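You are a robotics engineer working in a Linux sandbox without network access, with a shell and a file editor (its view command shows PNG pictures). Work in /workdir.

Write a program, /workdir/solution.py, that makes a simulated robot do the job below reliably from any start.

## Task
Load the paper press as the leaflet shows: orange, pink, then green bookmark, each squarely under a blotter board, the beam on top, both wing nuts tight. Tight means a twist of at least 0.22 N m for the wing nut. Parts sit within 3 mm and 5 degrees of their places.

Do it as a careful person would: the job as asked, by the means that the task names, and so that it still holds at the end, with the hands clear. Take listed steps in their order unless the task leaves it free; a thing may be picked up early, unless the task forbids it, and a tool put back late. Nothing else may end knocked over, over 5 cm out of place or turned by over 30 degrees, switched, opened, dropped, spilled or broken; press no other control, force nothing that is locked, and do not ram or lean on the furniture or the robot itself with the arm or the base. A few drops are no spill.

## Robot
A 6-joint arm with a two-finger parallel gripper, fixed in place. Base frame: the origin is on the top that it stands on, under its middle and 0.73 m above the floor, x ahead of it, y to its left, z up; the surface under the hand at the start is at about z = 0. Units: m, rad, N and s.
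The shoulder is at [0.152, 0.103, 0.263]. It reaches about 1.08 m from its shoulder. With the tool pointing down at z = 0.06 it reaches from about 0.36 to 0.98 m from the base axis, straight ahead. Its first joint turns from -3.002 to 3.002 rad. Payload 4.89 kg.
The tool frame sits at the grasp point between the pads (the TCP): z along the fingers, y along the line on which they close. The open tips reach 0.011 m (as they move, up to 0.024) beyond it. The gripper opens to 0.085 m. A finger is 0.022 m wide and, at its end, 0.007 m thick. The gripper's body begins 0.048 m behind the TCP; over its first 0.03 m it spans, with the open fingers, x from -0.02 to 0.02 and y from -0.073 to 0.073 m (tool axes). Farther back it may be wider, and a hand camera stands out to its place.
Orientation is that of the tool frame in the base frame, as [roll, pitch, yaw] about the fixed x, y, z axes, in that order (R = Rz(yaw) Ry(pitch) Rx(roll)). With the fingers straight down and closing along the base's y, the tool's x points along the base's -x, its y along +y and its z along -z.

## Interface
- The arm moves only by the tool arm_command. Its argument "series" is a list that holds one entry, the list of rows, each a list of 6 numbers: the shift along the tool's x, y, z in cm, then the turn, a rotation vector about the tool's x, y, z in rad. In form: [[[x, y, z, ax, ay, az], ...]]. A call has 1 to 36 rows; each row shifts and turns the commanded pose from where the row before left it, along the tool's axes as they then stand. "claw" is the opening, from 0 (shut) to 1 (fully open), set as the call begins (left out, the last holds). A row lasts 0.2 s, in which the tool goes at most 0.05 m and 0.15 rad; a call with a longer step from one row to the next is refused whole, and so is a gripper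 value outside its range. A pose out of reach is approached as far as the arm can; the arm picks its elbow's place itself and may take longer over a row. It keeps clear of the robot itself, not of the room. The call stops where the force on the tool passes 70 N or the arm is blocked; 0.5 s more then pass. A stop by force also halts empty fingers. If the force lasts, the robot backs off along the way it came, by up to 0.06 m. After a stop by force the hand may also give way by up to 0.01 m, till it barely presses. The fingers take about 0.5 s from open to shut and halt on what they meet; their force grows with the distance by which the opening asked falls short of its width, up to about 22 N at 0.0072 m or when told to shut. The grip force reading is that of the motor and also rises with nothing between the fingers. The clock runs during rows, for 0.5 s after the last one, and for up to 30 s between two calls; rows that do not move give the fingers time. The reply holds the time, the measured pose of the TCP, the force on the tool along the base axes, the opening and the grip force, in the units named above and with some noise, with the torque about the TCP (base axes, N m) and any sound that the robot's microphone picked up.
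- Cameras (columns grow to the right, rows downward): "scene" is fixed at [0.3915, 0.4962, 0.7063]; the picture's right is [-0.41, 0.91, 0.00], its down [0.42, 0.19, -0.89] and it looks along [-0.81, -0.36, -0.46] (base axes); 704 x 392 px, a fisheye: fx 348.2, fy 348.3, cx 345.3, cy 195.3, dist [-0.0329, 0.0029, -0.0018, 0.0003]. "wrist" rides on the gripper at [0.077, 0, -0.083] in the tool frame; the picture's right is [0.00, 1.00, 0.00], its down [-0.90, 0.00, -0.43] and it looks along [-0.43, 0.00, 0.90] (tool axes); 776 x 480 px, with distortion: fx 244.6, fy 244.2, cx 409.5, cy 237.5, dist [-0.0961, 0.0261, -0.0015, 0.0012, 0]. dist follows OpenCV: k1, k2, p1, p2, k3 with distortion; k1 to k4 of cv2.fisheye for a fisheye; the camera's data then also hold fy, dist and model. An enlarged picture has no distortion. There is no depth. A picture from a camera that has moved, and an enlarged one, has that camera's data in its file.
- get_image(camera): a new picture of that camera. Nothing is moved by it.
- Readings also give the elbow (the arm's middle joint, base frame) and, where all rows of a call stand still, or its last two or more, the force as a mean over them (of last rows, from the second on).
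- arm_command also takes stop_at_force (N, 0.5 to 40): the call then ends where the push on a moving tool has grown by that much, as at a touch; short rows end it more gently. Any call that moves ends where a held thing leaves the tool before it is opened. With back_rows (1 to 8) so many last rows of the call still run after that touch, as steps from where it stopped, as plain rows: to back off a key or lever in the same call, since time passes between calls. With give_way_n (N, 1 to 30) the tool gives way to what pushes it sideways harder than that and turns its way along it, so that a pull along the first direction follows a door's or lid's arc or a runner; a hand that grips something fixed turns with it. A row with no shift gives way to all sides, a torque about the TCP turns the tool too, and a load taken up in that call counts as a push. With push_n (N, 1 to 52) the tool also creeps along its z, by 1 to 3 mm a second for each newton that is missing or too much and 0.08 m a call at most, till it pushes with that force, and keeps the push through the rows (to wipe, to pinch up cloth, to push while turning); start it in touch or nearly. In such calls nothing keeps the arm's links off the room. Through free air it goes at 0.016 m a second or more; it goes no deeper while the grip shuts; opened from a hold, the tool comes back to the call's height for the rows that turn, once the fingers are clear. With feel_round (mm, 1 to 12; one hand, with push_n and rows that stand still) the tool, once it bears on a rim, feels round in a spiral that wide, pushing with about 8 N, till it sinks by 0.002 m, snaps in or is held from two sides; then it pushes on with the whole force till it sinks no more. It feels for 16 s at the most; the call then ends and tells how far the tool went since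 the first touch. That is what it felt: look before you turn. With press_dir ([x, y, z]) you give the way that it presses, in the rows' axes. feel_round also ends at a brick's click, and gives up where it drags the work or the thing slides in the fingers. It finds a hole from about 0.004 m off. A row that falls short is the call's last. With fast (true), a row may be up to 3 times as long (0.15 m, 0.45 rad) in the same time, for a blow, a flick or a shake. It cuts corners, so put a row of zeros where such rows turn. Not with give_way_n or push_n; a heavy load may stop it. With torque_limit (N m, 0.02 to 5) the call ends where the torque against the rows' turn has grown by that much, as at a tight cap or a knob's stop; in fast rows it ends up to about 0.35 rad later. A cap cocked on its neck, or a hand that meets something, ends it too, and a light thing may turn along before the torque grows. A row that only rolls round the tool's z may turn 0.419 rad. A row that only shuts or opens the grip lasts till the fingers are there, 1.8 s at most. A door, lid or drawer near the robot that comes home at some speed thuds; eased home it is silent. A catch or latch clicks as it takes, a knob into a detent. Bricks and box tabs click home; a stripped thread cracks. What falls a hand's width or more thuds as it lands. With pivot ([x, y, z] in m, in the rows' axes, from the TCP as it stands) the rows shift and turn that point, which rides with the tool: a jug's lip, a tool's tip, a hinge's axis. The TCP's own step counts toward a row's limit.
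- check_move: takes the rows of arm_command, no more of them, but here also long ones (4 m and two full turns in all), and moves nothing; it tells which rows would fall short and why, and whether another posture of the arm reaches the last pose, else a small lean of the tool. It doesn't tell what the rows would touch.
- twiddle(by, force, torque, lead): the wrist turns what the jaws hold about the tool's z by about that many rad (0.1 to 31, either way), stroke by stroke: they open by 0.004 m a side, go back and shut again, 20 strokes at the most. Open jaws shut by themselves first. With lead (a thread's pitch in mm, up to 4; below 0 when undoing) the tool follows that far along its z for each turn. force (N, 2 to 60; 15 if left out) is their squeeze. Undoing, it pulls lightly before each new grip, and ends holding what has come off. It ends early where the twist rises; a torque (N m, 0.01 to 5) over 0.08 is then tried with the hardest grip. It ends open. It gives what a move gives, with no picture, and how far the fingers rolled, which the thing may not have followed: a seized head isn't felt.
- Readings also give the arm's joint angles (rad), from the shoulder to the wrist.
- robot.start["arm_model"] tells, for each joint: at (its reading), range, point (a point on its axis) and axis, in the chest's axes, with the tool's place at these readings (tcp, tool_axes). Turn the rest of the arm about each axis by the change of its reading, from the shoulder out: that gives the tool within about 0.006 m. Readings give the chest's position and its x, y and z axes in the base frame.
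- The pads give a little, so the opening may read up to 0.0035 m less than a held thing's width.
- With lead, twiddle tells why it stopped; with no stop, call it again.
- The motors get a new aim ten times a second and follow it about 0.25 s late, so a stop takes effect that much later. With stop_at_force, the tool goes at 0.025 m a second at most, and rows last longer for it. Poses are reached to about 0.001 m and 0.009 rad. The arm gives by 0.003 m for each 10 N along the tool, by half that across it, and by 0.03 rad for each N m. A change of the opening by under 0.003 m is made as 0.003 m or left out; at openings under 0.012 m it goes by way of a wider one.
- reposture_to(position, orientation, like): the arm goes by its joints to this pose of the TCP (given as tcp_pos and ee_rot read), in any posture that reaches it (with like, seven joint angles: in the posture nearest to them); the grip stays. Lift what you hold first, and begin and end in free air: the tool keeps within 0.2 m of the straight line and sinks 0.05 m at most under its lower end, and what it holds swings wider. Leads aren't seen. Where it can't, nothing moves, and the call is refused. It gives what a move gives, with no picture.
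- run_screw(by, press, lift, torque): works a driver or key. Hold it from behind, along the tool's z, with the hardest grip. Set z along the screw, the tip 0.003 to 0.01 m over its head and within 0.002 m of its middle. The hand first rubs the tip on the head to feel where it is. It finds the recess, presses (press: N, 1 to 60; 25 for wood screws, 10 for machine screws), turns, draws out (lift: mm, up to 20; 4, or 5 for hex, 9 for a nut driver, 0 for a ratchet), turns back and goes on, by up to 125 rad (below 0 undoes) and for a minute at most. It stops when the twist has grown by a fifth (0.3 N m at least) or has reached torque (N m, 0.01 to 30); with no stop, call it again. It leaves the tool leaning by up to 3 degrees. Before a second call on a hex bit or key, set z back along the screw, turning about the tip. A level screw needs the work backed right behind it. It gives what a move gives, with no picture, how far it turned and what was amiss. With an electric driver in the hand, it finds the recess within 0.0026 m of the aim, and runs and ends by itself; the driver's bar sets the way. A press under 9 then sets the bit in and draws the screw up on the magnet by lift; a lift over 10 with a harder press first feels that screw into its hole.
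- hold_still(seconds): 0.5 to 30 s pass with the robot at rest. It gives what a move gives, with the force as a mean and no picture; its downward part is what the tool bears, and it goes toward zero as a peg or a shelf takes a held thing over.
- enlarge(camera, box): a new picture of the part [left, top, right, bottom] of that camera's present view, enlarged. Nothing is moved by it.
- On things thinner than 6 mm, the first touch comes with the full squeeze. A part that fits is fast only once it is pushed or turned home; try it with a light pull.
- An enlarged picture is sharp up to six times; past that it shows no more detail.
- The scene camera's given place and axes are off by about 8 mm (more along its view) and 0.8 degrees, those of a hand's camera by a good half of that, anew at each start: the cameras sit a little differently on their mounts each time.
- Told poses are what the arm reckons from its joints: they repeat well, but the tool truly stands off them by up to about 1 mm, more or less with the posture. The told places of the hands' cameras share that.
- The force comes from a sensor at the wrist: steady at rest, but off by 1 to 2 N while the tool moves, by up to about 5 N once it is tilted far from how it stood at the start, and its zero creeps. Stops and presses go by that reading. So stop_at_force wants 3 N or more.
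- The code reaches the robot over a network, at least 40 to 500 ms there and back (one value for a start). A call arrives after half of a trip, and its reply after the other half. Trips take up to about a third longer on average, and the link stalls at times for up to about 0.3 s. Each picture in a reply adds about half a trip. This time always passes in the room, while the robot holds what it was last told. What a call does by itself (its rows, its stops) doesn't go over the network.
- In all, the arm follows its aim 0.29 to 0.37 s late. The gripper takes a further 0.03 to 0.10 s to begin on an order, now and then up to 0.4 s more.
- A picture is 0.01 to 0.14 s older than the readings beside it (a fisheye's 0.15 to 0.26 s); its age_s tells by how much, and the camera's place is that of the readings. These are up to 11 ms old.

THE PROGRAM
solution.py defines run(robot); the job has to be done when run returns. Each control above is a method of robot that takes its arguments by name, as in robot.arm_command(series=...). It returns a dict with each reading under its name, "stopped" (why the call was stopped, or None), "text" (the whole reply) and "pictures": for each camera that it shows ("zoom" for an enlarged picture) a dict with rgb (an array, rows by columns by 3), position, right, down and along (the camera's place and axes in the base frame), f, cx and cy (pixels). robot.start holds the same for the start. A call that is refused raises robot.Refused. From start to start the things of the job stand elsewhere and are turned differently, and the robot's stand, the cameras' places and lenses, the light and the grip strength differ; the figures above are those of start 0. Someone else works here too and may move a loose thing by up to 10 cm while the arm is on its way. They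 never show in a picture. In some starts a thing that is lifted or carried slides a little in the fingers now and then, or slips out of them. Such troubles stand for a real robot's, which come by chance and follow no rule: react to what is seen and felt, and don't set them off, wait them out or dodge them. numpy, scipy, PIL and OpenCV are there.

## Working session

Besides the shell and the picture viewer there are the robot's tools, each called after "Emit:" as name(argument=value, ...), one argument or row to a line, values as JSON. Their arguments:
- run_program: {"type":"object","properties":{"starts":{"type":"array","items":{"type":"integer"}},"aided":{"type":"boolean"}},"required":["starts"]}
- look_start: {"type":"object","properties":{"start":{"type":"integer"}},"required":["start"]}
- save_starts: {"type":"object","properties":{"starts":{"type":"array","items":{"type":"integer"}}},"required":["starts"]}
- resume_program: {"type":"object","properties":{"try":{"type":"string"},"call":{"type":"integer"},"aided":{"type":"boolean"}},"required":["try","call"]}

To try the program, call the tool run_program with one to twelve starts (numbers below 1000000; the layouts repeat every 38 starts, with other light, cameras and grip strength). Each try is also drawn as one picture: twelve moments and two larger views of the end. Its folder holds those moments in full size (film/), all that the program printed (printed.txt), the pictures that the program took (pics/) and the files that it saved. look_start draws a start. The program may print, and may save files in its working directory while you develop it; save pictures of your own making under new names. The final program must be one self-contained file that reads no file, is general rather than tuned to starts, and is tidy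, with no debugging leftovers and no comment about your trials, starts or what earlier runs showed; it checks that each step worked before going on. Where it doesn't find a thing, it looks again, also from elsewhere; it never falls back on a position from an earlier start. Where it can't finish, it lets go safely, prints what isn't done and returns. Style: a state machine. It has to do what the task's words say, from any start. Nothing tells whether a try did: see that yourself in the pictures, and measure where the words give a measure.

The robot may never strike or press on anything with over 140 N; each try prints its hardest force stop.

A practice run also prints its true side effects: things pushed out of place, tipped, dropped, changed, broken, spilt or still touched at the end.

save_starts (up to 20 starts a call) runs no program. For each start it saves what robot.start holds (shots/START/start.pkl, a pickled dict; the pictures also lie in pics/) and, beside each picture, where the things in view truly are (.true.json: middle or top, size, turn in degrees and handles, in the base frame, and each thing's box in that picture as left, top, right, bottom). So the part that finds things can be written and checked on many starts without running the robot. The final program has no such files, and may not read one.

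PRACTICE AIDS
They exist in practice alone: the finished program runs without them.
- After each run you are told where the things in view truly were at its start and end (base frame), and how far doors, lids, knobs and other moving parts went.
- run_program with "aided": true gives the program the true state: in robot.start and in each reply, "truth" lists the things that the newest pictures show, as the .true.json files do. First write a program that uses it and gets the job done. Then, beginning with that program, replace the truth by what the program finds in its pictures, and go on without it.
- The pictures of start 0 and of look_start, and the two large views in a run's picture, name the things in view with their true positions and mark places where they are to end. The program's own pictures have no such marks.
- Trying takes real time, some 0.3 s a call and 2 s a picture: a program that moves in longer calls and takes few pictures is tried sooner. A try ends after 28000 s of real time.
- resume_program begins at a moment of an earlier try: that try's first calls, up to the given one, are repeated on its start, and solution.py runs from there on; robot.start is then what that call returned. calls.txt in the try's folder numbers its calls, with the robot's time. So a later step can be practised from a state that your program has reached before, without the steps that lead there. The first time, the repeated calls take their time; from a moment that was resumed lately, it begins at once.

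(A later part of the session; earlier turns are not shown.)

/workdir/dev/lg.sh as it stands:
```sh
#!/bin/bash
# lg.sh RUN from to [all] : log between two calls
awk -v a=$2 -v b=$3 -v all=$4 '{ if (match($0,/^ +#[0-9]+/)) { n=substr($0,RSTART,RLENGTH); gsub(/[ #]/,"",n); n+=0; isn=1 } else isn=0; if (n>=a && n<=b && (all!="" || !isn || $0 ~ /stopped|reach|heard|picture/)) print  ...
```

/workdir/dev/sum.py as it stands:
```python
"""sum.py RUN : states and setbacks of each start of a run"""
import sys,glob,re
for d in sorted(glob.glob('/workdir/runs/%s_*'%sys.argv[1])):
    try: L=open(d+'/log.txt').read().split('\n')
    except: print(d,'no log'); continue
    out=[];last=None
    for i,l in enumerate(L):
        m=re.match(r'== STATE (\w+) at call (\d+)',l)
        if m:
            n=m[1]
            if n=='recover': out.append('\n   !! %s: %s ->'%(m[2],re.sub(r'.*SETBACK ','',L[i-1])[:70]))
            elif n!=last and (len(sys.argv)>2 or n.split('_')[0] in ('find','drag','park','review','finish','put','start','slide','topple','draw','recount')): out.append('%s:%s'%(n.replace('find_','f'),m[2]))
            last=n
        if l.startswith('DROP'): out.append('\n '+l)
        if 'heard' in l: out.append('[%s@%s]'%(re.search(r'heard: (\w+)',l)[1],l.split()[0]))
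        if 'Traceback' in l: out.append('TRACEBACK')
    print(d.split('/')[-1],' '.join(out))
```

Emit:
run_program(
  starts=[152,155,158,161,164,167,170,173,176,179,182,185],
  aided=true,
)

```text
start 152: the program ran to its end; ended at 1479 s after 905 calls; force stops 0; side effects: none; picture: runs/047_start152/film.png
truly, at the start (base frame, m): press base middle [0.252, -0.547, 0.046], turned -87.0 degrees; orange bookmark middle [0.302, -0.27, 0.017], turned -78.0 degrees; blotter board middle [0.208, -0.827, 0.02], turned -88.0 degrees; pink bookmark middle [0.383, -0.253, 0.017], turned -78.0 degrees; blotter board middle [0.29, -0.824, 0.02], turned -88.0 degrees; green bookmark middle [0.222, -0.288, 0.017], turned -78.0 degrees; blotter board middle [0.372, -0.821, 0.02], turned -88.0 degrees; press beam middle [0.416, -0.512, 0.017], turned -85.0 degrees; wing nut middle [0.352, -0.667, 0.009], turned -85.0 degrees; wing nut middle [0.09, -0.628, 0.009], turned -162.0 degrees; bookmark rest middle [0.302, -0.27, 0.008], turned -78.0 degrees; beam rest middle [0.387, -0.514, 0.008], turned -85.0 degrees
truly, at the end (base frame, m): press base middle [0.252, -0.545, 0.046], turned -87.0 degrees; blotter board middle [0.252, -0.545, 0.036], turned -87.0 degrees; blotter board middle [0.251, -0.546, 0.046], turned -87.0 degrees; blotter board middle [0.251, -0.546, 0.056], turned -87.0 degrees; press beam middle [0.252, -0.546, 0.069], turned -87.0 degrees; wing nut middle [0.446, -0.659, 0.009], turned -74.0 degrees; wing nut middle [0.248, -0.449, 0.089], turned 59.0 degrees; press leaflet middle [0.57, -0.558, 0.133], turned -91.0 degrees; beam rest middle [0.387, -0.514, 0.008], turned -85.0 degrees; blotter rest middle [0.29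, -0.824, 0.008], turned -88.0 degrees; bookmark rest middle [0.296, -0.272, 0.008], turned -78.0 degrees
Setback: the held part slipped out of the fingers
Setback: the fingers did not get a wing nut
Setback: the held part slipped out of the fingers
Setback: the fingers did not get a wing nut
Setback: there is no room to take a wing nut
Setback: there is no room to take a wing nut
Setback: there is no room to take a wing nut
Setback: there is no room to take a wing nut
Setback: there is no room to take a wing nut
Setback: there is no room to take a wing nut
Setback: there is no room to take a wing nut
Setback: the held part slipped out of the fingers
Setback: there is no room to take a wing nut
Setback: there is no room to take a wing nut
Setback: there is no room to take a wing nut
Setback: there is no room to take a wing nut
Setback: there is no room to take a wing nut
Setback: there is no room to take a wing nut
Setback: there is no room to take a wing nut
Setback: there is no room to take a wing nut
Setback: there is no room to take a wing nut
Setback: there is no room to take a wing nut
Setback: there is no room to take a wing nut
Setback: there is no room to take a wing nut
Setback: there is no room to take a wing nut
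Setback: there is no room to take a wing nut
Setback: there is no room to take a wing nut
Setback: there is no room to take a wing nut
Setback: there is no room to take a wing nut
Setback: there is no room to take a wing nut
Not done: put a wing nut on its stud, tighten the wing nuts

start 155: the program ran to its end; ended at 1007 s after 540 calls; force stops 0; side effects: none; picture: runs/047_start155/film.png
truly, at the start (base frame, m): press base middle [0.246, -0.53, 0.046], turned -87.0 degrees; orange bookmark middle [0.296, -0.27, 0.017], turned -77.0 degrees; blotter board middle [0.227, -0.846, 0.02], turned -79.0 degrees; pink bookmark middle [0.376, -0.251, 0.017], turned -77.0 degrees; blotter board middle [0.308, -0.831, 0.02], turned -79.0 degrees; green bookmark middle [0.216, -0.289, 0.017], turned -77.0 degrees; blotter board middle [0.388, -0.816, 0.02], turned -79.0 degrees; press beam middle [0.415, -0.53, 0.017], turned -90.0 degrees; wing nut middle [0.351, -0.439, 0.017], turned 69.0 degrees; wing nut middle [0.131, -0.556, 0.009], turned 4.0 degrees; bookmark rest middle [0.296, -0.27, 0.008], turned -77.0 degrees; press leaflet middle [0.565, -0.509, 0.133], turned -91.0 degrees; beam rest middle [0.385, -0.53, 0.008], turned -90.0 degrees; orange t-shirt middle [0.301, 0.053, 0.036], its own corners (two of the hem, then the upper outer ends) [[0.305, -0.026, 0.005], [0.297, 0.046, 0.005], [0.399, 0.102, 0.005], [0.224, -0.002, 0.005]], the middle of its top edge [0.324, 0.137, 0.009], 21% lying open
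truly, at the end (base frame, m): press base middle [0.245, -0.529, 0.046], turned -87.0 degrees; blotter board middle [0.245, -0.529, 0.045], turned -87.0 degrees; blotter board middle [0.246, -0.53, 0.055], turned -87.0 degrees; press beam middle [0.246, -0.529, 0.068], turned -87.0 degrees; wing nut middle [0.25, -0.626, 0.088], turned 95.0 degrees; wing nut middle [0.24, -0.432, 0.088], turned 140.0 degrees; beam rest middle [0.385, -0.53, 0.008], turned -90.0 degrees; bookmark rest middle [0.296, -0.27, 0.008], turned -77.0 degrees; press leaflet middle [0.565, -0.509, 0.133], turned -91.0 degrees; blotter rest middle [0.308, -0.831, 0.008], turned -79.0 degrees
Setback: the fingers did not get a wing nut
The press is loaded and both wing nuts are tight.

start 158: the program ran to its end; ended at 968 s after 529 calls; force stops 0; side effects: none; picture: runs/047_start158/film.png
truly, at the start (base frame, m): press base middle [0.245, -0.48, 0.046], turned -90.0 degrees; orange bookmark middle [0.319, -0.24, 0.017], turned -98.0 degrees; blotter board middle [0.241, -0.762, 0.02], turned -92.0 degrees; pink bookmark middle [0.4, -0.251, 0.017], turned -98.0 degrees; blotter board middle [0.323, -0.765, 0.02], turned -92.0 degrees; green bookmark middle [0.238, -0.228, 0.017], turned -98.0 degrees; blotter board middle [0.405, -0.768, 0.02], turned -92.0 degrees; press beam middle [0.415, -0.48, 0.017], turned -90.0 degrees; wing nut middle [0.119, -0.385, 0.009], turned 102.0 degrees; wing nut middle [0.34, -0.585, 0.017], turned 150.0 degrees
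truly, at the end (base frame, m): press base middle [0.245, -0.479, 0.046], turned -90.0 degrees; blotter board middle [0.245, -0.479, 0.035], turned -90.0 degrees; blotter board middle [0.245, -0.48, 0.045], turned -90.0 degrees; blotter board middle [0.245, -0.479, 0.055], turned -90.0 degrees; press beam middle [0.246, -0.479, 0.068], turned -90.0 degrees; wing nut middle [0.244, -0.382, 0.088], turned 117.0 degrees; wing nut middle [0.245, -0.576, 0.088], turned 93.0 degrees; beam rest middle [0.385, -0.48, 0.008], turned -90.0 degrees; bookmark rest middle [0.319, -0.24, 0.008], turned -98.0 degrees; blotter rest middle [0.323, -0.765, 0.008], turned -92.0 degrees; press leaflet middle [0.571, -0.458, 0.133], turned -92.0 degrees
Setback: the green bookmark does not lie in its place
The press is loaded and both wing nuts are tight.

start 161: the program ran to its end; ended at 1061 s after 604 calls; force stops 0; side effects: none; picture: runs/047_start161/film.png
truly, at the start (base frame, m): press base middle [0.245, -0.53, 0.046], turned -90.0 degrees; orange bookmark middle [0.289, -0.285, 0.017], turned -87.0 degrees; blotter board middle [0.238, -0.793, 0.02], turned -96.0 degrees; pink bookmark middle [0.371, -0.28, 0.017], turned -87.0 degrees; blotter board middle [0.319, -0.802, 0.02], turned -96.0 degrees; green bookmark middle [0.207, -0.289, 0.017], turned -87.0 degrees; blotter board middle [0.401, -0.811, 0.02], turned -96.0 degrees; press beam middle [0.417, -0.508, 0.017], turned -87.0 degrees; wing nut middle [0.137, -0.475, 0.009], turned -80.0 degrees; wing nut middle [0.325, -0.525, 0.009], turned 121.0 degrees
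truly, at the end (base frame, m): press base middle [0.245, -0.529, 0.046], turned -90.0 degrees; blotter board middle [0.246, -0.529, 0.035], turned -90.0 degrees; blotter board middle [0.246, -0.529, 0.045], turned -90.0 degrees; blotter board middle [0.245, -0.529, 0.055], turned -90.0 degrees; press beam middle [0.246, -0.53, 0.068], turned -90.0 degrees; wing nut middle [0.246, -0.432, 0.088], turned 156.0 degrees; wing nut middle [0.245, -0.626, 0.088], turned 90.0 degrees; beam rest middle [0.393, -0.51, 0.008], turned -86.0 degrees; bookmark rest middle [0.289, -0.285, 0.008], turned -87.0 degrees; blotter rest middle [0.319, -0.802, 0.008], turned -96.0 degrees; press leaflet middle [0.565, -0.518, 0.133], turned -91.0 degrees
Setback: the held part slipped out of the fingers
Setback: the held part slipped out of the fingers
Setback: the blotter board does not lie in its place
The press is loaded and both wing nuts are tight.

start 164: the program ran to its end; ended at 852 s after 505 calls; force stops 0; side effects: none; picture: runs/047_start164/film.png
truly, at the start (base frame, m): press base middle [0.245, -0.43, 0.046], turned -90.0 degrees; orange bookmark middle [0.29, -0.186, 0.017], turned -87.0 degrees; blotter board middle [0.244, -0.715, 0.02], turned -89.0 degrees; pink bookmark middle [0.372, -0.181, 0.017], turned -87.0 degrees; blotter board middle [0.326, -0.714, 0.02], turned -89.0 degrees; green bookmark middle [0.208, -0.191, 0.017], turned -87.0 degrees; blotter board middle [0.408, -0.713, 0.02], turned -89.0 degrees; press beam middle [0.415, -0.43, 0.017], turned -90.0 degrees; wing nut middle [0.113, -0.503, 0.009], turned 173.0 degrees; wing nut middle [0.337, -0.57, 0.011], turned -174.0 degrees; press leaflet middle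 [0.565, -0.414, 0.133], turned -90.0 degrees; bookmark rest middle [0.29, -0.186, 0.008], turned -87.0 degrees; beam rest middle [0.385, -0.43, 0.008], turned -90.0 degrees
truly, at the end (base frame, m): press base middle [0.245, -0.429, 0.046], turned -90.0 degrees; blotter board middle [0.245, -0.429, 0.035], turned -90.0 degrees; blotter board middle [0.246, -0.428, 0.045], turned -90.0 degrees; blotter board middle [0.245, -0.429, 0.055], turned -90.0 degrees; press beam middle [0.246, -0.429, 0.068], turned -90.0 degrees; wing nut middle [0.245, -0.526, 0.088], turned 92.0 degrees; wing nut middle [0.245, -0.332, 0.088], turned 132.0 degrees; beam rest middle [0.385, -0.43, 0.008], turned -90.0 degrees; bookmark rest middle [0.29, -0.186, 0.008], turned -87.0 degrees; blotter rest middle [0.327, -0.714, 0.008], turned -89.0 degrees; press leaflet middle [0.565, -0.414, 0.133], turned -90.0 degrees
Setback: the green bookmark does not lie in its place
The press is loaded and both wing nuts are tight.

start 167: the program ran to its end; ended at 900 s after 528 calls; force stops 0; side effects: none; picture: runs/047_start167/film.png
truly, at the start (base frame, m): press base middle [0.245, -0.53, 0.046], turned -90.0 degrees; orange bookmark middle [0.301, -0.274, 0.017], turned -92.0 degrees; blotter board middle [0.233, -0.808, 0.02], turned -88.0 degrees; pink bookmark middle [0.383, -0.278, 0.017], turned -92.0 degrees; blotter board middle [0.315, -0.805, 0.02], turned -88.0 degrees; green bookmark middle [0.219, -0.271, 0.017], turned -92.0 degrees; blotter board middle [0.397, -0.802, 0.02], turned -88.0 degrees; press beam middle [0.419, -0.53, 0.017], turned -95.0 degrees; wing nut middle [0.337, -0.544, 0.017], turned -89.0 degrees; wing nut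 middle [0.127, -0.7, 0.009], turned 166.0 degrees; bookmark rest middle [0.301, -0.274, 0.008], turned -92.0 degrees; beam rest middle [0.389, -0.528, 0.008], turned -95.0 degrees; press leaflet middle [0.566, -0.525, 0.133], turned -90.0 degrees
truly, at the end (base frame, m): press base middle [0.245, -0.529, 0.046], turned -90.0 degrees; blotter board middle [0.244, -0.529, 0.035], turned -90.0 degrees; blotter board middle [0.245, -0.529, 0.045], turned -90.0 degrees; blotter board middle [0.245, -0.529, 0.055], turned -90.0 degrees; press beam middle [0.245, -0.529, 0.068], turned -90.0 degrees; wing nut middle [0.245, -0.626, 0.088], turned 92.0 degrees; wing nut middle [0.244, -0.432, 0.088], turned 154.0 degrees; beam rest middle [0.389, -0.528, 0.008], turned -95.0 degrees; bookmark rest middle [0.301, -0.274, 0.008], turned -92.0 degrees; blotter rest middle [0.315, -0.805, 0.008], turned -88.0 degrees; press leaflet middle [0.566, -0.525, 0.133], turned -90.0 degrees
Setback: the fingers did not get a wing nut
Setback: the held part slipped out of the fingers
The press is loaded and both wing nuts are tight.

start 170: the program ran to its end; ended at 1017 s after 580 calls; force stops 0; side effects: none; picture: runs/047_start170/film.png
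truly, at the start (base frame, m): press base middle [0.245, -0.53, 0.046], turned -90.0 degrees; orange bookmark middle [0.315, -0.285, 0.017], turned -90.0 degrees; blotter board middle [0.229, -0.819, 0.02], turned -88.0 degrees; pink bookmark middle [0.397, -0.285, 0.017], turned -90.0 degrees; blotter board middle [0.311, -0.817, 0.02], turned -88.0 degrees; green bookmark middle [0.233, -0.285, 0.017], turned -90.0 degrees; blotter board middle [0.393, -0.814, 0.02], turned -88.0 degrees; press beam middle [0.417, -0.52, 0.017], turned -88.0 degrees; wing nut middle [0.319, -0.608, 0.009], turned -130.0 degrees; wing nut middle [0.145, -0.359, 0.009], turned -20.0 degrees
truly, at the end (base frame, m): press base middle [0.245, -0.529, 0.046], turned -90.0 degrees; blotter board middle [0.246, -0.53, 0.035], turned -90.0 degrees; blotter board middle [0.246, -0.53, 0.045], turned -90.0 degrees; blotter board middle [0.246, -0.53, 0.055], turned -90.0 degrees; press beam middle [0.246, -0.53, 0.068], turned -90.0 degrees; wing nut middle [0.245, -0.626, 0.088], turned 90.0 degrees; wing nut middle [0.245, -0.432, 0.088], turned 154.0 degrees; beam rest middle [0.388, -0.521, 0.008], turned -88.0 degrees; bookmark rest middle [0.315, -0.285, 0.008], turned -90.0 degrees; blotter rest middle [0.311, -0.817, 0.008], turned -88.0 degrees; press leaflet middle [0.564, -0.52, 0.133], turned -89.0 degrees
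Setback: the held part slipped out of the fingers
Setback: the held part slipped out of the fingers
Setback: the held part slipped out of the fingers
The press is loaded and both wing nuts are tight.

start 173: the program ran to its end; ended at 1016 s after 548 calls; force stops 0; side effects: none; picture: runs/047_start173/film.png
truly, at the start (base frame, m): press base middle [0.245, -0.53, 0.046], turned -90.0 degrees; orange bookmark middle [0.32, -0.281, 0.017], turned -99.0 degrees; blotter board middle [0.204, -0.816, 0.02], turned -83.0 degrees; pink bookmark middle [0.401, -0.293, 0.017], turned -99.0 degrees; blotter board middle [0.285, -0.806, 0.02], turned -83.0 degrees; green bookmark middle [0.239, -0.268, 0.017], turned -99.0 degrees; blotter board middle [0.367, -0.796, 0.02], turned -83.0 degrees; press beam middle [0.417, -0.532, 0.017], turned -95.0 degrees; wing nut middle [0.326, -0.473, 0.009], turned 153.0 degrees; wing nut middle [0.092, -0.585, 0.009], turned -79.0 degrees; press leaflet middle [0.567, -0.517, 0.133], turned -90.0 degrees; bookmark rest middle [0.32, -0.281, 0.008], turned -99.0 degrees; beam rest middle [0.387, -0.53, 0.008], turned -95.0 degrees
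truly, at the end (base frame, m): press base middle [0.245, -0.529, 0.046], turned -90.0 degrees; blotter board middle [0.245, -0.53, 0.035], turned -90.0 degrees; blotter board middle [0.245, -0.53, 0.045], turned -90.0 degrees; blotter board middle [0.245, -0.53, 0.055], turned -90.0 degrees; press beam middle [0.246, -0.529, 0.068], turned -90.0 degrees; wing nut middle [0.245, -0.432, 0.088], turned 157.0 degrees; wing nut middle [0.245, -0.626, 0.088], turned 92.0 degrees; beam rest middle [0.387, -0.53, 0.008], turned -95.0 degrees; bookmark rest middle [0.32, -0.281, 0.008], turned -99.0 degrees; blotter rest middle [0.285, -0.806, 0.008], turned -83.0 degrees; press leaflet middle [0.567, -0.517, 0.133], turned -90.0 degrees
Setback: the orange bookmark does not lie in its place
The press is loaded and both wing nuts are tight.

start 176: the program ran to its end; ended at 1169 s after 850 calls; force stops 0; side effects: none; picture: runs/047_start176/film.png
truly, at the start (base frame, m): press base middle [0.254, -0.546, 0.046], turned -87.0 degrees; orange bookmark middle [0.299, -0.278, 0.017], turned -86.0 degrees; blotter board middle [0.233, -0.805, 0.02], turned -90.0 degrees; pink bookmark middle [0.381, -0.272, 0.017], turned -86.0 degrees; blotter board middle [0.315, -0.805, 0.02], turned -90.0 degrees; green bookmark middle [0.217, -0.284, 0.017], turned -86.0 degrees; blotter board middle [0.397, -0.806, 0.02], turned -90.0 degrees; press beam middle [0.415, -0.53, 0.017], turned -90.0 degrees; wing nut middle [0.356, -0.648, 0.017], turned -97.0 degrees; wing nut middle [0.149, -0.434, 0.009], turned 1.0 degrees; beam rest middle [0.385, -0.53, 0.008], turned -90.0 degrees; blotter rest middle [0.315, -0.805, 0.008], turned -90.0 degrees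; press leaflet middle [0.566, -0.556, 0.133], turned -90.0 degrees; bookmark rest middle [0.299, -0.278, 0.008], turned -86.0 degrees
truly, at the end (base frame, m): press base middle [0.254, -0.545, 0.046], turned -87.0 degrees; blotter board middle [0.255, -0.545, 0.036], turned -87.0 degrees; blotter board middle [0.254, -0.545, 0.046], turned -87.0 degrees; blotter board middle [0.255, -0.546, 0.057], turned -87.0 degrees; press beam middle [0.255, -0.545, 0.074], turned -87.0 degrees; wing nut middle [0.25, -0.448, 0.089], turned 60.0 degrees; wing nut middle [0.149, -0.434, 0.009], turned 1.0 degrees; bookmark rest middle [0.294, -0.277, 0.008], turned -87.0 degrees; beam rest middle [0.385, -0.53, 0.008], turned -90.0 degrees
Setback: there is no room to take a wing nut
Setback: there is no room to take a wing nut
Setback: there is no room to take a wing nut
Setback: there is no room to take a wing nut
Setback: there is no room to take a wing nut
Setback: there is no room to take a wing nut
Setback: there is no room to take a wing nut
Setback: there is no room to take a wing nut
Setback: the held part slipped out of the fingers
Setback: the held part slipped out of the fingers
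Setback: there is no room to take a wing nut
Setback: there is no room to take a wing nut
Setback: there is no room to take a wing nut
Setback: there is no room to take a wing nut
Setback: there is no room to take a wing nut
Setback: there is no room to take a wing nut
Setback: there is no room to take a wing nut
Setback: there is no room to take a wing nut
Setback: there is no room to take a wing nut
Setback: there is no room to take a wing nut
Setback: there is no room to take a wing nut
Setback: there is no room to take a wing nut
Setback: there is no room to take a wing nut
Setback: there is no room to take a wing nut
Setback: there is no room to take a wing nut
Setback: there is no room to take a wing nut
Setback: there is no room to take a wing nut
Setback: there is no room to take a wing nut
Not done: put a wing nut on its stud, tighten the wing nuts

start 179: the program ran to its end; ended at 637 s after 558 calls; force stops 0; side effects: none; picture: runs/047_start179/film.png
truly, at the start (base frame, m): press base middle [0.249, -0.551, 0.046], turned -97.0 degrees; orange bookmark middle [0.317, -0.288, 0.017], turned -89.0 degrees; blotter board middle [0.21, -0.835, 0.02], turned -82.0 degrees; pink bookmark middle [0.399, -0.287, 0.017], turned -89.0 degrees; blotter board middle [0.291, -0.824, 0.02], turned -82.0 degrees; green bookmark middle [0.235, -0.289, 0.017], turned -89.0 degrees; blotter board middle [0.372, -0.813, 0.02], turned -82.0 degrees; press beam middle [0.415, -0.53, 0.017], turned -90.0 degrees; wing nut middle [0.349, -0.409, 0.017], turned -153.0 degrees; wing nut middle [0.355, -0.624, 0.017], turned -21.0 degrees; bookmark rest middle [0.317, -0.288, 0.008], turned -89.0 degrees; press leaflet middle [0.566, -0.538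, 0.133], turned -93.0 degrees; beam rest middle [0.385, -0.53, 0.008], turned -90.0 degrees; orange t-shirt middle [0.301, 0.053, 0.036], its own corners (two of the hem, then the upper outer ends) [[0.305, -0.026, 0.005], [0.297, 0.046, 0.005], [0.399, 0.102, 0.005], [0.224, -0.002, 0.005]], the middle of its top edge [0.324, 0.137, 0.009], 21% lying open; shirt basket middle [0.31, 0.05, 0.043], turned 0.0 degrees
truly, at the end (base frame, m): press base middle [0.249, -0.551, 0.046], turned -97.0 degrees; blotter board middle [0.25, -0.551, 0.036], turned -97.0 degrees; blotter board middle [0.249, -0.552, 0.046], turned -97.0 degrees; green bookmark middle [0.249, -0.552, 0.051], turned -97.0 degrees; blotter board middle [0.249, -0.552, 0.056], turned -97.0 degrees; press beam middle [0.249, -0.551, 0.074], turned -97.0 degrees; wing nut middle [0.035, -0.46, 0.011], turned -165.0 degrees; wing nut middle [0.059, -0.606, 0.011], turned -163.0 degrees; bookmark rest middle [0.317, -0.288, 0.008], turned -89.0 degrees; beam rest middle [0.388, -0.531, 0.008], turned -89.0 degrees
Setback: the fingers did not get a wing nut
Setback: there is no room to take a wing nut
Setback: a pose was not reached
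Setback: a pose was not reached
Setback: a pose was not reached
Setback: a pose was not reached
Setback: a pose was not reached
Setback: a pose was not reached
Setback: a pose was not reached
Setback: a pose was not reached
Setback: a pose was not reached
Setback: a pose was not reached
Setback: a pose was not reached
Setback: a pose was not reached
Setback: a pose was not reached
Setback: a pose was not reached
Setback: a pose was not reached
Setback: a pose was not reached
Setback: a pose was not reached
Setback: a pose was not reached
Setback: a pose was not reached
Setback: a pose was not reached
Setback: a pose was not reached
Setback: a pose was not reached
Setback: a pose was not reached
Setback: a pose was not reached
Setback: a pose was not reached
Setback: a pose was not reached
Setback: a pose was not reached
Setback: a pose was not reached
Setback: a pose was not reached
Setback: a pose was not reached
Setback: a pose was not reached
Setback: a pose was not reached
Setback: a pose was not reached
Setback: a pose was not reached
Setback: a pose was not reached
Setback: a pose was not reached
Setback: a pose was not reached
Setback: a pose was not reached
Setback: a pose was not reached
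Setback: a pose was not reached
Setback: a pose was not reached
Setback: a pose was not reached
Setback: a pose was not reached
Setback: a pose was not reached
Setback: a pose was not reached
Setback: a pose was not reached
Not done: put a wing nut on its stud, put a wing nut on its stud, tighten the wing nuts

start 182: the program ran to its end; ended at 930 s after 494 calls; force stops 0; side effects: none; picture: runs/047_start182/film.png
truly, at the start (base frame, m): press base middle [0.245, -0.58, 0.046], turned -90.0 degrees; orange bookmark middle [0.306, -0.33, 0.017], turned -92.0 degrees; blotter board middle [0.206, -0.858, 0.02], turned -84.0 degrees; pink bookmark middle [0.388, -0.334, 0.017], turned -92.0 degrees; blotter board middle [0.287, -0.849, 0.02], turned -84.0 degrees; green bookmark middle [0.224, -0.327, 0.017], turned -92.0 degrees; blotter board middle [0.369, -0.84, 0.02], turned -84.0 degrees; press beam middle [0.415, -0.58, 0.017], turned -90.0 degrees; wing nut middle [0.135, -0.507, 0.009], turned 34.0 degrees; wing nut middle [0.345, -0.445, 0.009], turned -156.0 degrees; bookmark rest middle [0.306, -0.33, 0.008], turned -92.0 degrees; press leaflet middle [0.568, -0.583, 0.133], turned -92.0 degrees
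truly, at the end (base frame, m): press base middle [0.245, -0.579, 0.046], turned -90.0 degrees; blotter board middle [0.245, -0.579, 0.055], turned -90.0 degrees; blotter board middle [0.245, -0.579, 0.035], turned -90.0 degrees; blotter board middle [0.245, -0.579, 0.045], turned -90.0 degrees; press beam middle [0.246, -0.579, 0.068], turned -90.0 degrees; wing nut middle [0.245, -0.676, 0.088], turned 113.0 degrees; wing nut middle [0.245, -0.482, 0.088], turned 145.0 degrees; beam rest middle [0.385, -0.58, 0.008], turned -90.0 degrees; bookmark rest middle [0.306, -0.33, 0.008], turned -92.0 degrees; blotter rest middle [0.287, -0.849, 0.008], turned -84.0 degrees; press leaflet middle [0.568, -0.583, 0.133], turned -92.0 degrees
Setback: the held part slipped out of the fingers
The press is loaded and both wing nuts are tight.

start 185: the program ran to its end; ended at 976 s after 555 calls; force stops 0; side effects: none; picture: runs/047_start185/film.png
truly, at the start (base frame, m): press base middle [0.245, -0.53, 0.046], turned -90.0 degrees; orange bookmark middle [0.299, -0.274, 0.017], turned -90.0 degrees; blotter board middle [0.214, -0.833, 0.02], turned -82.0 degrees; pink bookmark middle [0.381, -0.274, 0.017], turned -90.0 degrees; blotter board middle [0.295, -0.822, 0.02], turned -82.0 degrees; green bookmark middle [0.217, -0.275, 0.017], turned -90.0 degrees; blotter board middle [0.376, -0.81, 0.02], turned -82.0 degrees; press beam middle [0.415, -0.53, 0.017], turned -90.0 degrees; wing nut middle [0.155, -0.439, 0.009], turned -146.0 degrees; wing nut middle [0.324, -0.411, 0.009], turned 91.0 degrees
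truly, at the end (base frame, m): press base middle [0.245, -0.529, 0.046], turned -90.0 degrees; blotter board middle [0.246, -0.529, 0.035], turned -90.0 degrees; blotter board middle [0.246, -0.528, 0.045], turned -90.0 degrees; blotter board middle [0.246, -0.528, 0.055], turned -90.0 degrees; press beam middle [0.246, -0.528, 0.068], turned -90.0 degrees; wing nut middle [0.246, -0.626, 0.088], turned 91.0 degrees; wing nut middle [0.245, -0.432, 0.088], turned -75.0 degrees; beam rest middle [0.387, -0.532, 0.008], turned -90.0 degrees; bookmark rest middle [0.299, -0.274, 0.008], turned -90.0 degrees; blotter rest middle [0.295, -0.822, 0.008], turned -82.0 degrees; press leaflet middle [0.566, -0.542, 0.133], turned -89.0 degrees
Setback: the held part slipped out of the fingers
The press is loaded and both wing nuts are tight.
```

```bash
cd /workdir; python dev/sum.py 047 | cut -c1-260 | awk '{ if ($0 ~ /no room to take|pose was not reached/) { c++; if (c>3) next } else c=0; print }'
```

```text
047_start152 fpress:0 fnut:26 
   !! 38: the held part slipped out of the fingers -> fnut:40 
   !! 52: the fingers did not get a wing nut -> fnut:54 park_nut:67 [thud@#69] 
   !! 69: the held part slipped out of the fingers -> fnut:71 
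   !! 95: the fingers did not get a wing nut -> fnut:97 
   !! 110: there is no room to take a wing nut -> fnut:112 
   !! 118: there is no room to take a wing nut -> fnut:120 
   !! 126: there is no room to take a wing nut -> fnut:128 
   !! 329: the held part slipped out of the fingers -> fpart:331 fpart:364 fnut:390 start_nut:403 fnut:480 
   !! 493: there is no room to take a wing nut -> fnut:511 
   !! 517: there is no room to take a wing nut -> fnut:535 
   !! 541: there is no room to take a wing nut -> fnut:559 
047_start155 fpress:0 fnut:26 park_nut:39 fnut:46 park_nut:65 fnut:72 fpart:78 fpart:102 fpart:126 fpart:148 fpart:182 fpart:206 fpart:235 fnut:259 start_nut:272 fnut:348 
   !! 359: the fingers did not get a wing nut -> fnut:377 start_nut:399 finish:539
047_start158 fpress:0 fnut:26 park_nut:39 fnut:46 park_nut:65 fnut:72 fpart:78 fpart:102 fpart:126 fpart:149 fpart:178 
   !! 204: the green bookmark does not lie in its place -> fpart:206 slide_part:224 fpart:232 fpart:259 fnut:286 start_nut:300 fnut:379 start_nut:392 finish:528
047_start161 fpress:0 fnut:26 park_nut:39 fnut:46 park_nut:65 fnut:72 park_nut:86 [thud@#88] 
   !! 88: the held part slipped out of the fingers -> fnut:90 park_nut:127 fnut:134 fpart:140 fpart:164 [thud@#180] 
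   !! 180: the held part slipped out of the fingers -> 
   !! 184: the blotter board does not lie in its place -> fpart:186 drag_part:195 fpart:201 fpart:228 fpart:255 fpart:279 fpart:302 fpart:336 fnut:362 start_nut:375 fnut:450 start_nut:463 finish:603
047_start164 fpress:0 fnut:26 park_nut:45 fnut:52 fpart:58 fpart:87 fpart:111 fpart:135 fpart:167 
   !! 195: the green bookmark does not lie in its place -> fpart:197 slide_part:201 fpart:212 fpart:238 fnut:264 start_nut:277 fnut:354 start_nut:367 finish:504
047_start167 fpress:0 fnut:26 
   !! 37: the fingers did not get a wing nut -> fnut:39 park_nut:60 
   !! 64: the held part slipped out of the fingers -> fnut:66 park_nut:85 fnut:92 fpart:98 fpart:124 fpart:150 fpart:173 fpart:203 fpart:228 fpart:257 fnut:289 start_nut:302 fnut:378 start_nut:391 finish:527
047_start170 fpress:0 fnut:26 park_nut:39 fnut:46 park_nut:65 
   !! 68: the held part slipped out of the fingers -> fnut:70 park_nut:90 fnut:97 park_nut:111 fnut:118 fpart:124 fpart:148 
   !! 158: the held part slipped out of the fingers -> fpart:160 fpart:185 
   !! 200: the held part slipped out of the fingers -> fpart:202 fpart:227 fpart:256 fpart:280 fpart:309 fnut:341 start_nut:354 fnut:430 start_nut:443 finish:579
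047_start173 fpress:0 fnut:26 park_nut:39 fnut:46 park_nut:62 fnut:70 park_nut:89 fnut:96 fpart:102 
   !! 126: the orange bookmark does not lie in its place -> fpart:128 slide_part:137 fpart:145 fpart:174 fpart:198 fpart:228 fpart:251 fpart:280 fnut:307 start_nut:320 fnut:396 start_nut:409 finish:547
047_start176 fpress:0 fnut:26 park_nut:39 fnut:46 
   !! 58: there is no room to take a wing nut -> fnut:60 
   !! 66: there is no room to take a wing nut -> fnut:68 
   !! 74: there is no room to take a wing nut -> fnut:76 
   !! 190: the held part slipped out of the fingers -> fpart:192 fpart:222 
   !! 234: the held part slipped out of the fingers -> fpart:236 fpart:261 fpart:286 fpart:313 fnut:342 start_nut:356 fnut:432 
   !! 438: there is no room to take a wing nut -> fnut:456 
   !! 462: there is no room to take a wing nut -> fnut:480 
   !! 486: there is no room to take a wing nut -> fnut:504 
047_start179 fpress:0 fnut:26 park_nut:39 fnut:46 park_nut:66 fnut:73 fpart:79 fpart:106 fpart:131 fpart:153 fpart:183 fpart:206 fpart:238 fnut:268 
   !! 279: the fingers did not get a wing nut -> fnut:297 
   !! 370: there is no room to take a wing nut -> 
   !! 374: a pose was not reached -> 
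   !! 378: a pose was not reached -> 
047_start182 fpress:0 fnut:26 park_nut:40 
   !! 44: the held part slipped out of the fingers -> fnut:46 park_nut:65 fnut:72 fpart:78 fpart:102 fpart:126 fpart:149 fpart:178 fpart:201 fpart:225 fnut:255 start_nut:268 fnut:343 start_nut:356 finish:493
047_start185 fpress:0 fnut:26 park_nut:39 fnut:46 park_nut:60 
   !! 64: the held part slipped out of the fingers -> fnut:66 park_nut:85 fnut:92 fpart:98 fpart:122 fpart:150 fpart:173 fpart:205 fpart:228 fpart:259 fnut:291 start_nut:304 fnut:404 start_nut:417 finish:554
```

```bash
cd /workdir && bash dev/lg.sh 047_start152 26 118 | cut -c1-190 | grep -v picture | awk '/unreachable/{u++; if(u>3) next} !/unreachable/{u=0} {print}' | head -120
```

```text
 < inspect (417.7 -510.9 24.9|-1.4 -0.4 94.6)  (0.6s)
 < survey choose  (10.1s)
== STATE find_nut at call 26
> find_nut
> inspect_nut [  92. -630.   12.]
 < fit_nut Fit(94.3 -638.1 8.5|18.3 -118.7 -116.4) s0.78 seen1.00 [0.85 0.62 0.89]  (1.3s)
 < find_nut (94.3 -638.1 8.5|18.3 -118.7 -116.4)  (2.1s)
 < inspect_nut (94.3 -638.1 8.5|18.3 -118.7 -116.4)  (2.2s)
 < find_nut take_nut  (2.2s)
== STATE take_nut at call 32
> take_nut
 #38 t78.4 (88.5 -620.7 42.5|0.2 0.0 108.1) w36.0 g0.1 F[-0.2  0.2 -0.7] Tz0.010 q6 -0.49 stopped in row 6: the held thing left the tool
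 ! take_nut SETBACK the held part slipped out of the fingers
== STATE recover at call 38
> recover
> release
 < release None  (0.0s)
 < recover choose  (0.0s)
== STATE find_nut at call 40
> find_nut
> inspect_nut [  94. -638.   10.]
 < fit_nut Fit(90.9 -638.8 9.0|-41.5 120.6 124.1) s0.84 seen1.00 [0.82 0.83 0.87]  (1.8s)
 < find_nut (90.9 -638.8 9.0|-41.5 120.6 124.1)  (2.8s)
 < inspect_nut (90.9 -638.8 9.0|-41.5 120.6 124.1)  (2.9s)
 < find_nut take_nut  (2.9s)
== STATE take_nut at call 46
> take_nut
 #50 t97.7 (85.4 -621.2 22.1|-0.1 0.1 108.1) w48.0 g0.1 F[0.1 0.1 1.5] Tz-0.010 q6 -0.49 stopped in row 8: FORCE
 #52 t100.2 (85.4 -621.2 24.0|-0.1 0.1 108.1) w33.6 g0.3 F[-0.3 -0.3  1.4] Tz0.000 q6 -0.49
 ! take_nut SETBACK the fingers did not get a wing nut
== STATE recover at call 52
> recover
> release
 < release None  (0.0s)
 < recover choose  (0.0s)
== STATE find_nut at call 54
> find_nut
> inspect_nut [  88. -629.    9.]
 < fit_nut Fit(93.9 -628.5 13.5|-15.7 75.0 -141.6) s0.85 seen1.00 [0.84 0.79 0.93]  (1.7s)
 < find_nut (93.9 -628.5 13.5|-15.7 75.0 -141.6)  (2.5s)
 < inspect_nut (93.9 -628.5 13.5|-15.7 75.0 -141.6)  (2.7s)
 < find_nut take_nut  (2.7s)
== STATE take_nut at call 60
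> take_nut
 < take_nut park_nut tips True stands True span 0.0411 (87.8 -613.8 22.7|0.0 0.0 112.0) (0.9s)
== STATE park_nut at call 67
> park_nut
 #69 t127.2 (65.4 -540.0 129.6|0.0 -0.2 94.3) w36.3 g0.0 F[-0.3 -0.1  0.4] Tz0.000 q6 -0.32 heard: thud / stopped in row 5: the held thing left the tool
 ! park_nut SETBACK the held part slipped out of the fingers
== STATE recover at call 69
> recover
> release
 < release None  (0.0s)
 < recover choose  (0.0s)
== STATE find_nut at call 71
> find_nut
> inspect_nut [  67. -555.   10.]
 < find_nut None  (0.2s)
 < brass_spots [[  71. -505.   12.]]  (0.0s)
 < brass_spots [[  71. -495.   42.]]  (0.0s)
 < find_nut (71.2 -505.9 0.5|0.0 0.0 -45.5)  (0.3s)
 < inspect_nut (71.2 -505.9 0.5|0.0 0.0 -45.5)  (0.8s)
 < find_nut choose  (0.8s)
== STATE find_nut at call 84
> find_nut
> inspect_nut [ 356. -668.   12.]
 < fit_nut Fit(364.3 -665.8 9.7|73.3 -66.0 -66.1) s0.86 seen1.00 [0.74 0.96 0.84]  (2.1s)
 < find_nut (364.3 -665.8 9.7|73.3 -66.0 -66.1)  (3.0s)
 < inspect_nut (364.3 -665.8 9.7|73.3 -66.0 -66.1)  (3.2s)
 < find_nut take_nut  (3.2s)
== STATE take_nut at call 90
> take_nut
 ! take_nut SETBACK the fingers did not get a wing nut
== STATE recover at call 95
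> recover
> release
 < release None  (0.0s)
 < recover choose  (0.0s)
== STATE find_nut at call 97
> find_nut
> inspect_nut [ 354. -667.    9.]
 < find_nut None  (0.2s)
 < brass_spots [[ 448. -655.   12.]]  (0.1s)
 < brass_spots [[ 436. -643.   42.]]  (0.1s)
 < fit_nut Fit(457.4 -654.9 9.6|66.4 -68.4 -41.8) s0.80 seen1.00 [0.53 0.88 0.93]  (1.7s)
 < find_nut (457.4 -654.9 9.6|66.4 -68.4 -41.8)  (2.7s)
 < inspect_nut (457.4 -654.9 9.6|66.4 -68.4 -41.8)  (3.4s)
 < find_nut take_nut  (3.4s)
== STATE take_nut at call 110
> take_nut
 ! take_nut SETBACK there is no room to take a wing nut
== STATE recover at call 110
> recover
> release
 < release None  (0.0s)
 < recover choose  (0.0s)
== STATE find_nut at call 112
> find_nut
> inspect_nut [ 447. -658.    9.]
 < fit_nut Fit(457.4 -654.9 9.3|65.9 -68.6 -41.0) s0.80 seen1.00 [0.56 0.88 0.92]  (2.2s)
 < find_nut (457.4 -654.9 9.3|65.9 -68.6 -41.0)  (3.2s)
 < inspect_nut (457.4 -654.9 9.3|65.9 -68.6 -41.0)  (3.3s)
 < find_nut take_nut  (3.3s)
== STATE take_nut at call 118
> take_nut
 ! take_nut SETBACK there is no room to take a wing nut
== STATE recover at call 118
> recover
> release
```

```bash
cd /workdir && bash dev/lg.sh 047_start176 26 66 | cut -c1-190 | grep -v picture | awk '/unreachable/{u++; if(u>3) next} !/unreachable/{u=0} {print}' | head -70; echo; echo ======; bash dev/lg.sh 047_start179 268 380 a | cut -c1-230 | grep -v picture | awk '/unreachable/{u++; if(u>3) next} !/unreachable/{u=0} {print}' | head -120
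```

```text
 < inspect (416.0 -528.8 24.5|0.0 0.0 89.9)  (0.2s)
 < survey choose  (11.4s)
== STATE find_nut at call 26
> find_nut
> inspect_nut [ 360. -648.   12.]
 < fit_nut Fit(367.6 -649.0 16.8|69.7 -76.6 -73.2) s0.76 seen1.00 [0.67 0.73 0.86]  (2.2s)
 < find_nut (367.6 -649.0 16.8|69.7 -76.6 -73.2)  (3.2s)
 < inspect_nut (367.6 -649.0 16.8|69.7 -76.6 -73.2)  (3.3s)
 < find_nut take_nut  (3.3s)
== STATE take_nut at call 32
> take_nut
 < take_nut park_nut tips True stands True span 0.0411 (349.2 -646.8 34.1|0.0 0.0 173.3) (0.9s)
== STATE park_nut at call 39
> park_nut
 #43 t86.2 (60.3 -533.9 26.5|53.3 -53.5 77.9) w40.7 g16.0 F[ 1.5 -2.2  0.9] Tz0.270 q6 -0.07 stopped in row 9: FORCE
 < park_nut find_nut  (0.0s)
== STATE find_nut at call 46
> find_nut
> inspect_nut [  60. -520.   12.]
 < find_nut (60.8 -520.3 -0.9|0.0 0.0 179.4)  (0.3s)
 < inspect_nut (60.8 -520.3 -0.9|0.0 0.0 179.4)  (0.4s)
 < find_nut choose  (0.4s)
== STATE find_nut at call 52
> find_nut
> inspect_nut [ 150. -432.   12.]
 < fit_nut Fit(150.5 -422.5 6.8|88.5 0.1 -0.7) s0.77 seen1.00 [0.91 0.83 0.59]  (1.9s)
 < find_nut (150.5 -422.5 6.8|88.5 0.1 -0.7)  (2.9s)
 < inspect_nut (150.5 -422.5 6.8|88.5 0.1 -0.7)  (3.0s)
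 < find_nut take_nut  (3.0s)
== STATE take_nut at call 58
> take_nut
 ! take_nut SETBACK there is no room to take a wing nut
== STATE recover at call 58
> recover
> release
 < release None  (0.0s)
 < recover choose  (0.0s)
== STATE find_nut at call 60
> find_nut
> inspect_nut [ 150. -433.    7.]
 < fit_nut Fit(150.4 -422.5 6.4|88.3 0.6 -1.3) s0.71 seen1.00 [0.76 0.81 0.58]  (1.9s)
 < find_nut (150.4 -422.5 6.4|88.3 0.6 -1.3)  (3.1s)
 < inspect_nut (150.4 -422.5 6.4|88.3 0.6 -1.3)  (3.2s)
 < find_nut take_nut  (3.2s)
== STATE take_nut at call 66
> take_nut
 ! take_nut SETBACK there is no room to take a wing nut
== STATE recover at call 66
> recover
> release

======
 < check_press View (248.4 -551.2 29.6|0.0 0.0 82.6) (0.1s)
 < is_outlined True  (0.0s)
 < is_seated True  (0.0s)
 < check_layer choose  (0.1s)
== STATE find_nut at call 268
> find_nut
> inspect_nut [  60. -520.   10.]
 #269 t379.4 (99.5 -579.9 135.5|-0.2 0.2 90.1) w85.1 g0.1 F[ 0.7 -0.6 -0.3] Tz0.020 q6 -0.17 
 #271 t380.9 (19.7 -580.2 135.2|0.1 0.3 90.1) w85.1 g0.0 F[ 0.8 -1.   0.3] Tz0.020 q6 -0.30 
 #273 t382.5 (60.3 -490.2 135.2|0.2 0.3 90.1) w85.1 g0.2 F[ 0.1 -1.1 -0.3] Tz0.010 q6 -0.28 
 < find_nut (59.8 -519.8 0.1|0.0 0.0 -179.1)  (0.3s)
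 < inspect_nut (59.8 -519.8 0.1|0.0 0.0 -179.1)  (0.5s)
 < find_nut take_nut  (0.5s)
== STATE take_nut at call 274
> take_nut
 #276 t384.9 (59.3 -520.2 129.7|0.2 0.2 90.7) w49.2 g0.1 F[ 0.4 -0.4  0.3] Tz0.020 q6 -0.27 
 #277 t386.4 (60.1 -520.2 52.2|0.3 -0.2 91.1) w49.2 g0.1 F[ 0.1 -0.2  0.2] Tz0.030 q6 -0.28 
 #278 t388.4 (60.0 -520.4 29.8|0.3 -0.2 91.1) w49.2 g0.1 F[ 0.7 -0.8  0.2] Tz0.030 q6 -0.28 
 #279 t389.8 (60.1 -520.3 29.8|0.1 0.4 91.1) w36.3 g0.1 F[ 0.5 -0.8  0.4] Tz0.030 q6 -0.28
 ! take_nut SETBACK the fingers did not get a wing nut
== STATE recover at call 279
> recover
> release
 #280 t391.2 (60.1 -520.3 29.8|0.1 0.4 91.1) w52.4 g0.1 F[ 0.8 -0.9  0.4] Tz0.030 q6 -0.28
 #281 t392.5 (60.1 -519.9 69.8|0.1 0.4 91.1) w52.4 g0.0 F[ 0.2 -0.7 -0.2] Tz0.000 q6 -0.28 
 < release None  (0.0s)
 < recover check_nuts  (0.0s)
== STATE check_nuts at call 281
> check_nuts
> leave_nut
 #282 t393.7 (60.1 -519.9 69.7|0.1 0.4 91.1) w55.2 g0.1 F[ 0.3 -0.3 -0.3] Tz0.000 q6 -0.28
 #283 t394.9 (60.2 -519.7 109.8|0.1 0.4 91.1) w55.2 g0.0 F[ 0.2 -0.7 -0.1] Tz0.010 q6 -0.28 
 < leave_nut None  (0.0s)
> nut_on_stud 0
 #284 t397.3 (300.1 -514.7 219.4|-0.2 -0.2 90.0) w85.1 g0.1 F[ 0.2 -0.7 -0.1] Tz0.020 q6 0.20 
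 #286 t398.7 (220.8 -515.4 219.0|-0.3 -0.3 90.0) w85.1 g0.1 F[ 0.5 -0.2 -0.1] Tz0.010 q6 0.05 
 #288 t400.2 (260.8 -425.2 218.6|-0.3 -0.1 90.0) w85.1 g0.0 F[ 0.2 -0.8 -0.1] Tz0.010 q6 0.15 
 < nut_on_stud None  (1.9s)
> nut_on_stud 1
 #290 t404.3 (275.1 -707.6 218.1|0.1 0.1 90.0) w85.1 g0.1 F[0.8 0.  0. ] Tz0.010 q6 0.11 
 #292 t405.6 (195.6 -706.8 218.8|-0.0 0.2 90.0) w85.1 g0.0 F[ 1.4 -0.7 -0.4] Tz0.010 q6 0.00 
 #294 t407.2 (236.6 -617.8 218.1|-0.0 0.2 90.0) w85.1 g0.0 F[ 0.9 -0.1 -0.1] Tz0.010 q6 0.07 
 < nut_on_stud None  (1.7s)
 #296 t410.1 (245.8 -568.8 164.8|0.1 0.1 82.5) w70.4 g0.1 F[ 0.  -0.8  0.3] Tz0.010 q6 0.22 
 < check_press View (248.5 -551.3 29.6|0.0 0.0 82.7) (0.1s)
 < check_nuts choose  (3.6s)
== STATE find_nut at call 297
> find_nut
> inspect_nut [  60. -520.   11.]
 #298 t411.8 (100.1 -579.8 134.9|-0.1 -0.1 90.1) w85.1 g0.1 F[ 0.6  0.2 -0.1] Tz0.020 q6 -0.17 
 #300 t413.2 (19.0 -579.7 135.6|-0.1 -0.1 90.0) w85.1 g0.1 F[ 0.5 -0.6  0.3] Tz0.020 q6 -0.30 
 #302 t414.7 (60.0 -489.8 135.9|-0.0 -0.0 90.1) w85.1 g0.1 F[ 0.5 -1.1 -0.1] Tz0.010 q6 -0.28 
 < find_nut None  (0.1s)
 < brass_spots [[  60. -602.   12.] [  34. -460.   12.]]  (0.1s)
 < brass_spots [[  60. -574.   42.] [  38. -452.   42.]]  (0.1s)
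 < brass_spots [[  60. -530.   90.] [  46. -440.   90.]]  (0.1s)
 #305 t416.3 (73.7 -519.8 137.0|-0.0 -0.0 90.0) w85.1 g0.1 F[ 0.4 -0.5  0.1] Tz0.020 q6 -0.24 
 #307 t417.5 (18.4 -519.5 136.9|-0.1 -0.1 90.0) w85.1 g0.1 F[ 1.1 -0.8  0.1] Tz0.020 q6 -0.34 out of reach, approached as far as the arm can: row 2 (row 2: the arm would meet the robot's body; short b
 #309 t419.0 (34.2 -429.8 137.0|-0.1 0.1 90.1) w85.1 g0.1 F[ 0.4 -0.9  0.1] Tz0.020 q6 -0.38 
 < find_nut (34.1 -459.9 -0.2|0.0 0.0 -165.2)  (0.3s)
 < inspect_nut (34.1 -459.9 -0.2|0.0 0.0 -165.2)  (0.9s)
 < find_nut take_nut  (0.9s)
== STATE take_nut at call 310
> take_nut
 unreachable (34.1 -459.9 28.7|0.0 0.0 104.8) would fall short: row 2, 3 (row 2: the arm would meet the robot's body; short by 0.015 m and 0.0 rad; no clear posture reaches the last pose from here; it
 unreachable (34.1 -459.9 28.7|0.0 0.0 -75.2) would fall short: row 9, 10 (row 9: the arm would meet the robot's body; short by 0.015 m and 0.0 rad; another posture of the arm reaches the last pose)
 unreachable (33.4 -457.0 28.7|0.0 0.0 104.8) would fall short: row 2, 3 (row 2: the arm would meet the robot's body; short by 0.015 m and 0.0 rad; no clear posture reaches the last pose from here; it
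 ! take_nut SETBACK there is no room to take a wing nut
== STATE recover at call 370
> recover
> release
 #371 t425.0 (34.2 -430.0 137.0|-0.0 -0.0 90.1) w85.1 g0.2 F[ 0.6 -1.   0.1] Tz0.010 q6 -0.38
 #372 t425.8 (34.4 -430.0 151.9|-0.0 -0.0 90.0) w85.1 g0.0 F[0.5 0.  0.2] Tz0.000 q6 -0.38 out of reach, approached as far as the arm can: row 1 (row 1: the arm would meet the robot's body; short by 0
 < release None  (0.0s)
 < recover check_nuts  (0.0s)
== STATE check_nuts at call 372
> check_nuts
> leave_nut
 #373 t427.2 (34.4 -430.1 152.0|-0.0 -0.0 90.0) w55.2 g0.0 F[ 0.6  0.  -0.1] Tz0.000 q6 -0.38
 #374 t428.1 (34.3 -430.0 153.1|-0.0 -0.0 90.0) w55.2 g0.1 F[ 0.6 -0.5 -0.2] Tz0.010 q6 -0.38 out of reach, approached as far as the arm can: row 1 (row 1: the arm would meet the robot's body; short b
 ! leave_nut SETBACK a pose was not reached
 ! check_nuts SETBACK a pose was not reached
== STATE recover at call 374
> recover
> release
 #375 t429.5 (34.3 -430.1 153.1|-0.0 -0.0 90.0) w67.2 g0.0 F[ 0.7 -0.3  0.1] Tz0.000 q6 -0.38
 #376 t430.4 (34.3 -430.1 153.1|-0.0 -0.0 90.0) w67.2 g0.1 F[ 1.  -0.4 -0.1] Tz0.010 q6 -0.38 out of reach, approached as far as the arm can: row 1 (row 1: the arm would meet the robot's body; short b
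 < release None  (0.0s)
 < recover check_nuts  (0.0s)
== STATE check_nuts at call 376
> check_nuts
> leave_nut
 #377 t431.8 (34.3 -430.1 153.1|-0.0 -0.0 90.0) w55.2 g0.1 F[ 0.9 -0.6 -0.1] Tz0.010 q6 -0.38
 #378 t432.6 (34.3 -430.1 153.1|-0.0 -0.0 90.0) w55.2 g0.1 F[ 0.6 -0.3  0. ] Tz0.010 q6 -0.38 out of reach, approached as far as the arm can: row 1 (row 1: the arm would meet the robot's body; short b
 ! leave_nut SETBACK a pose was not reached
 ! check_nuts SETBACK a pose was not reached
== STATE recover at call 378
> recover
> release
 #379 t434.1 (34.3 -430.1 153.1|-0.0 -0.0 90.0) w67.2 g0.0 F[ 0.9 -0.6 -0.1] Tz0.010 q6 -0.38
 #380 t434.9 (34.3 -430.1 153.1|-0.1 0.1 90.0) w67.2 g0.2 F[ 1.  -0.3 -0.1] Tz0.010 q6 -0.38 out of reach, approached as far as the arm can: row 1 (row 1: the arm would meet the robot's body; short by
 < release None  (0.0s)
 < recover check_nuts  (0.0s)
== STATE check_nuts at call 380
> check_nuts
> leave_nut
```

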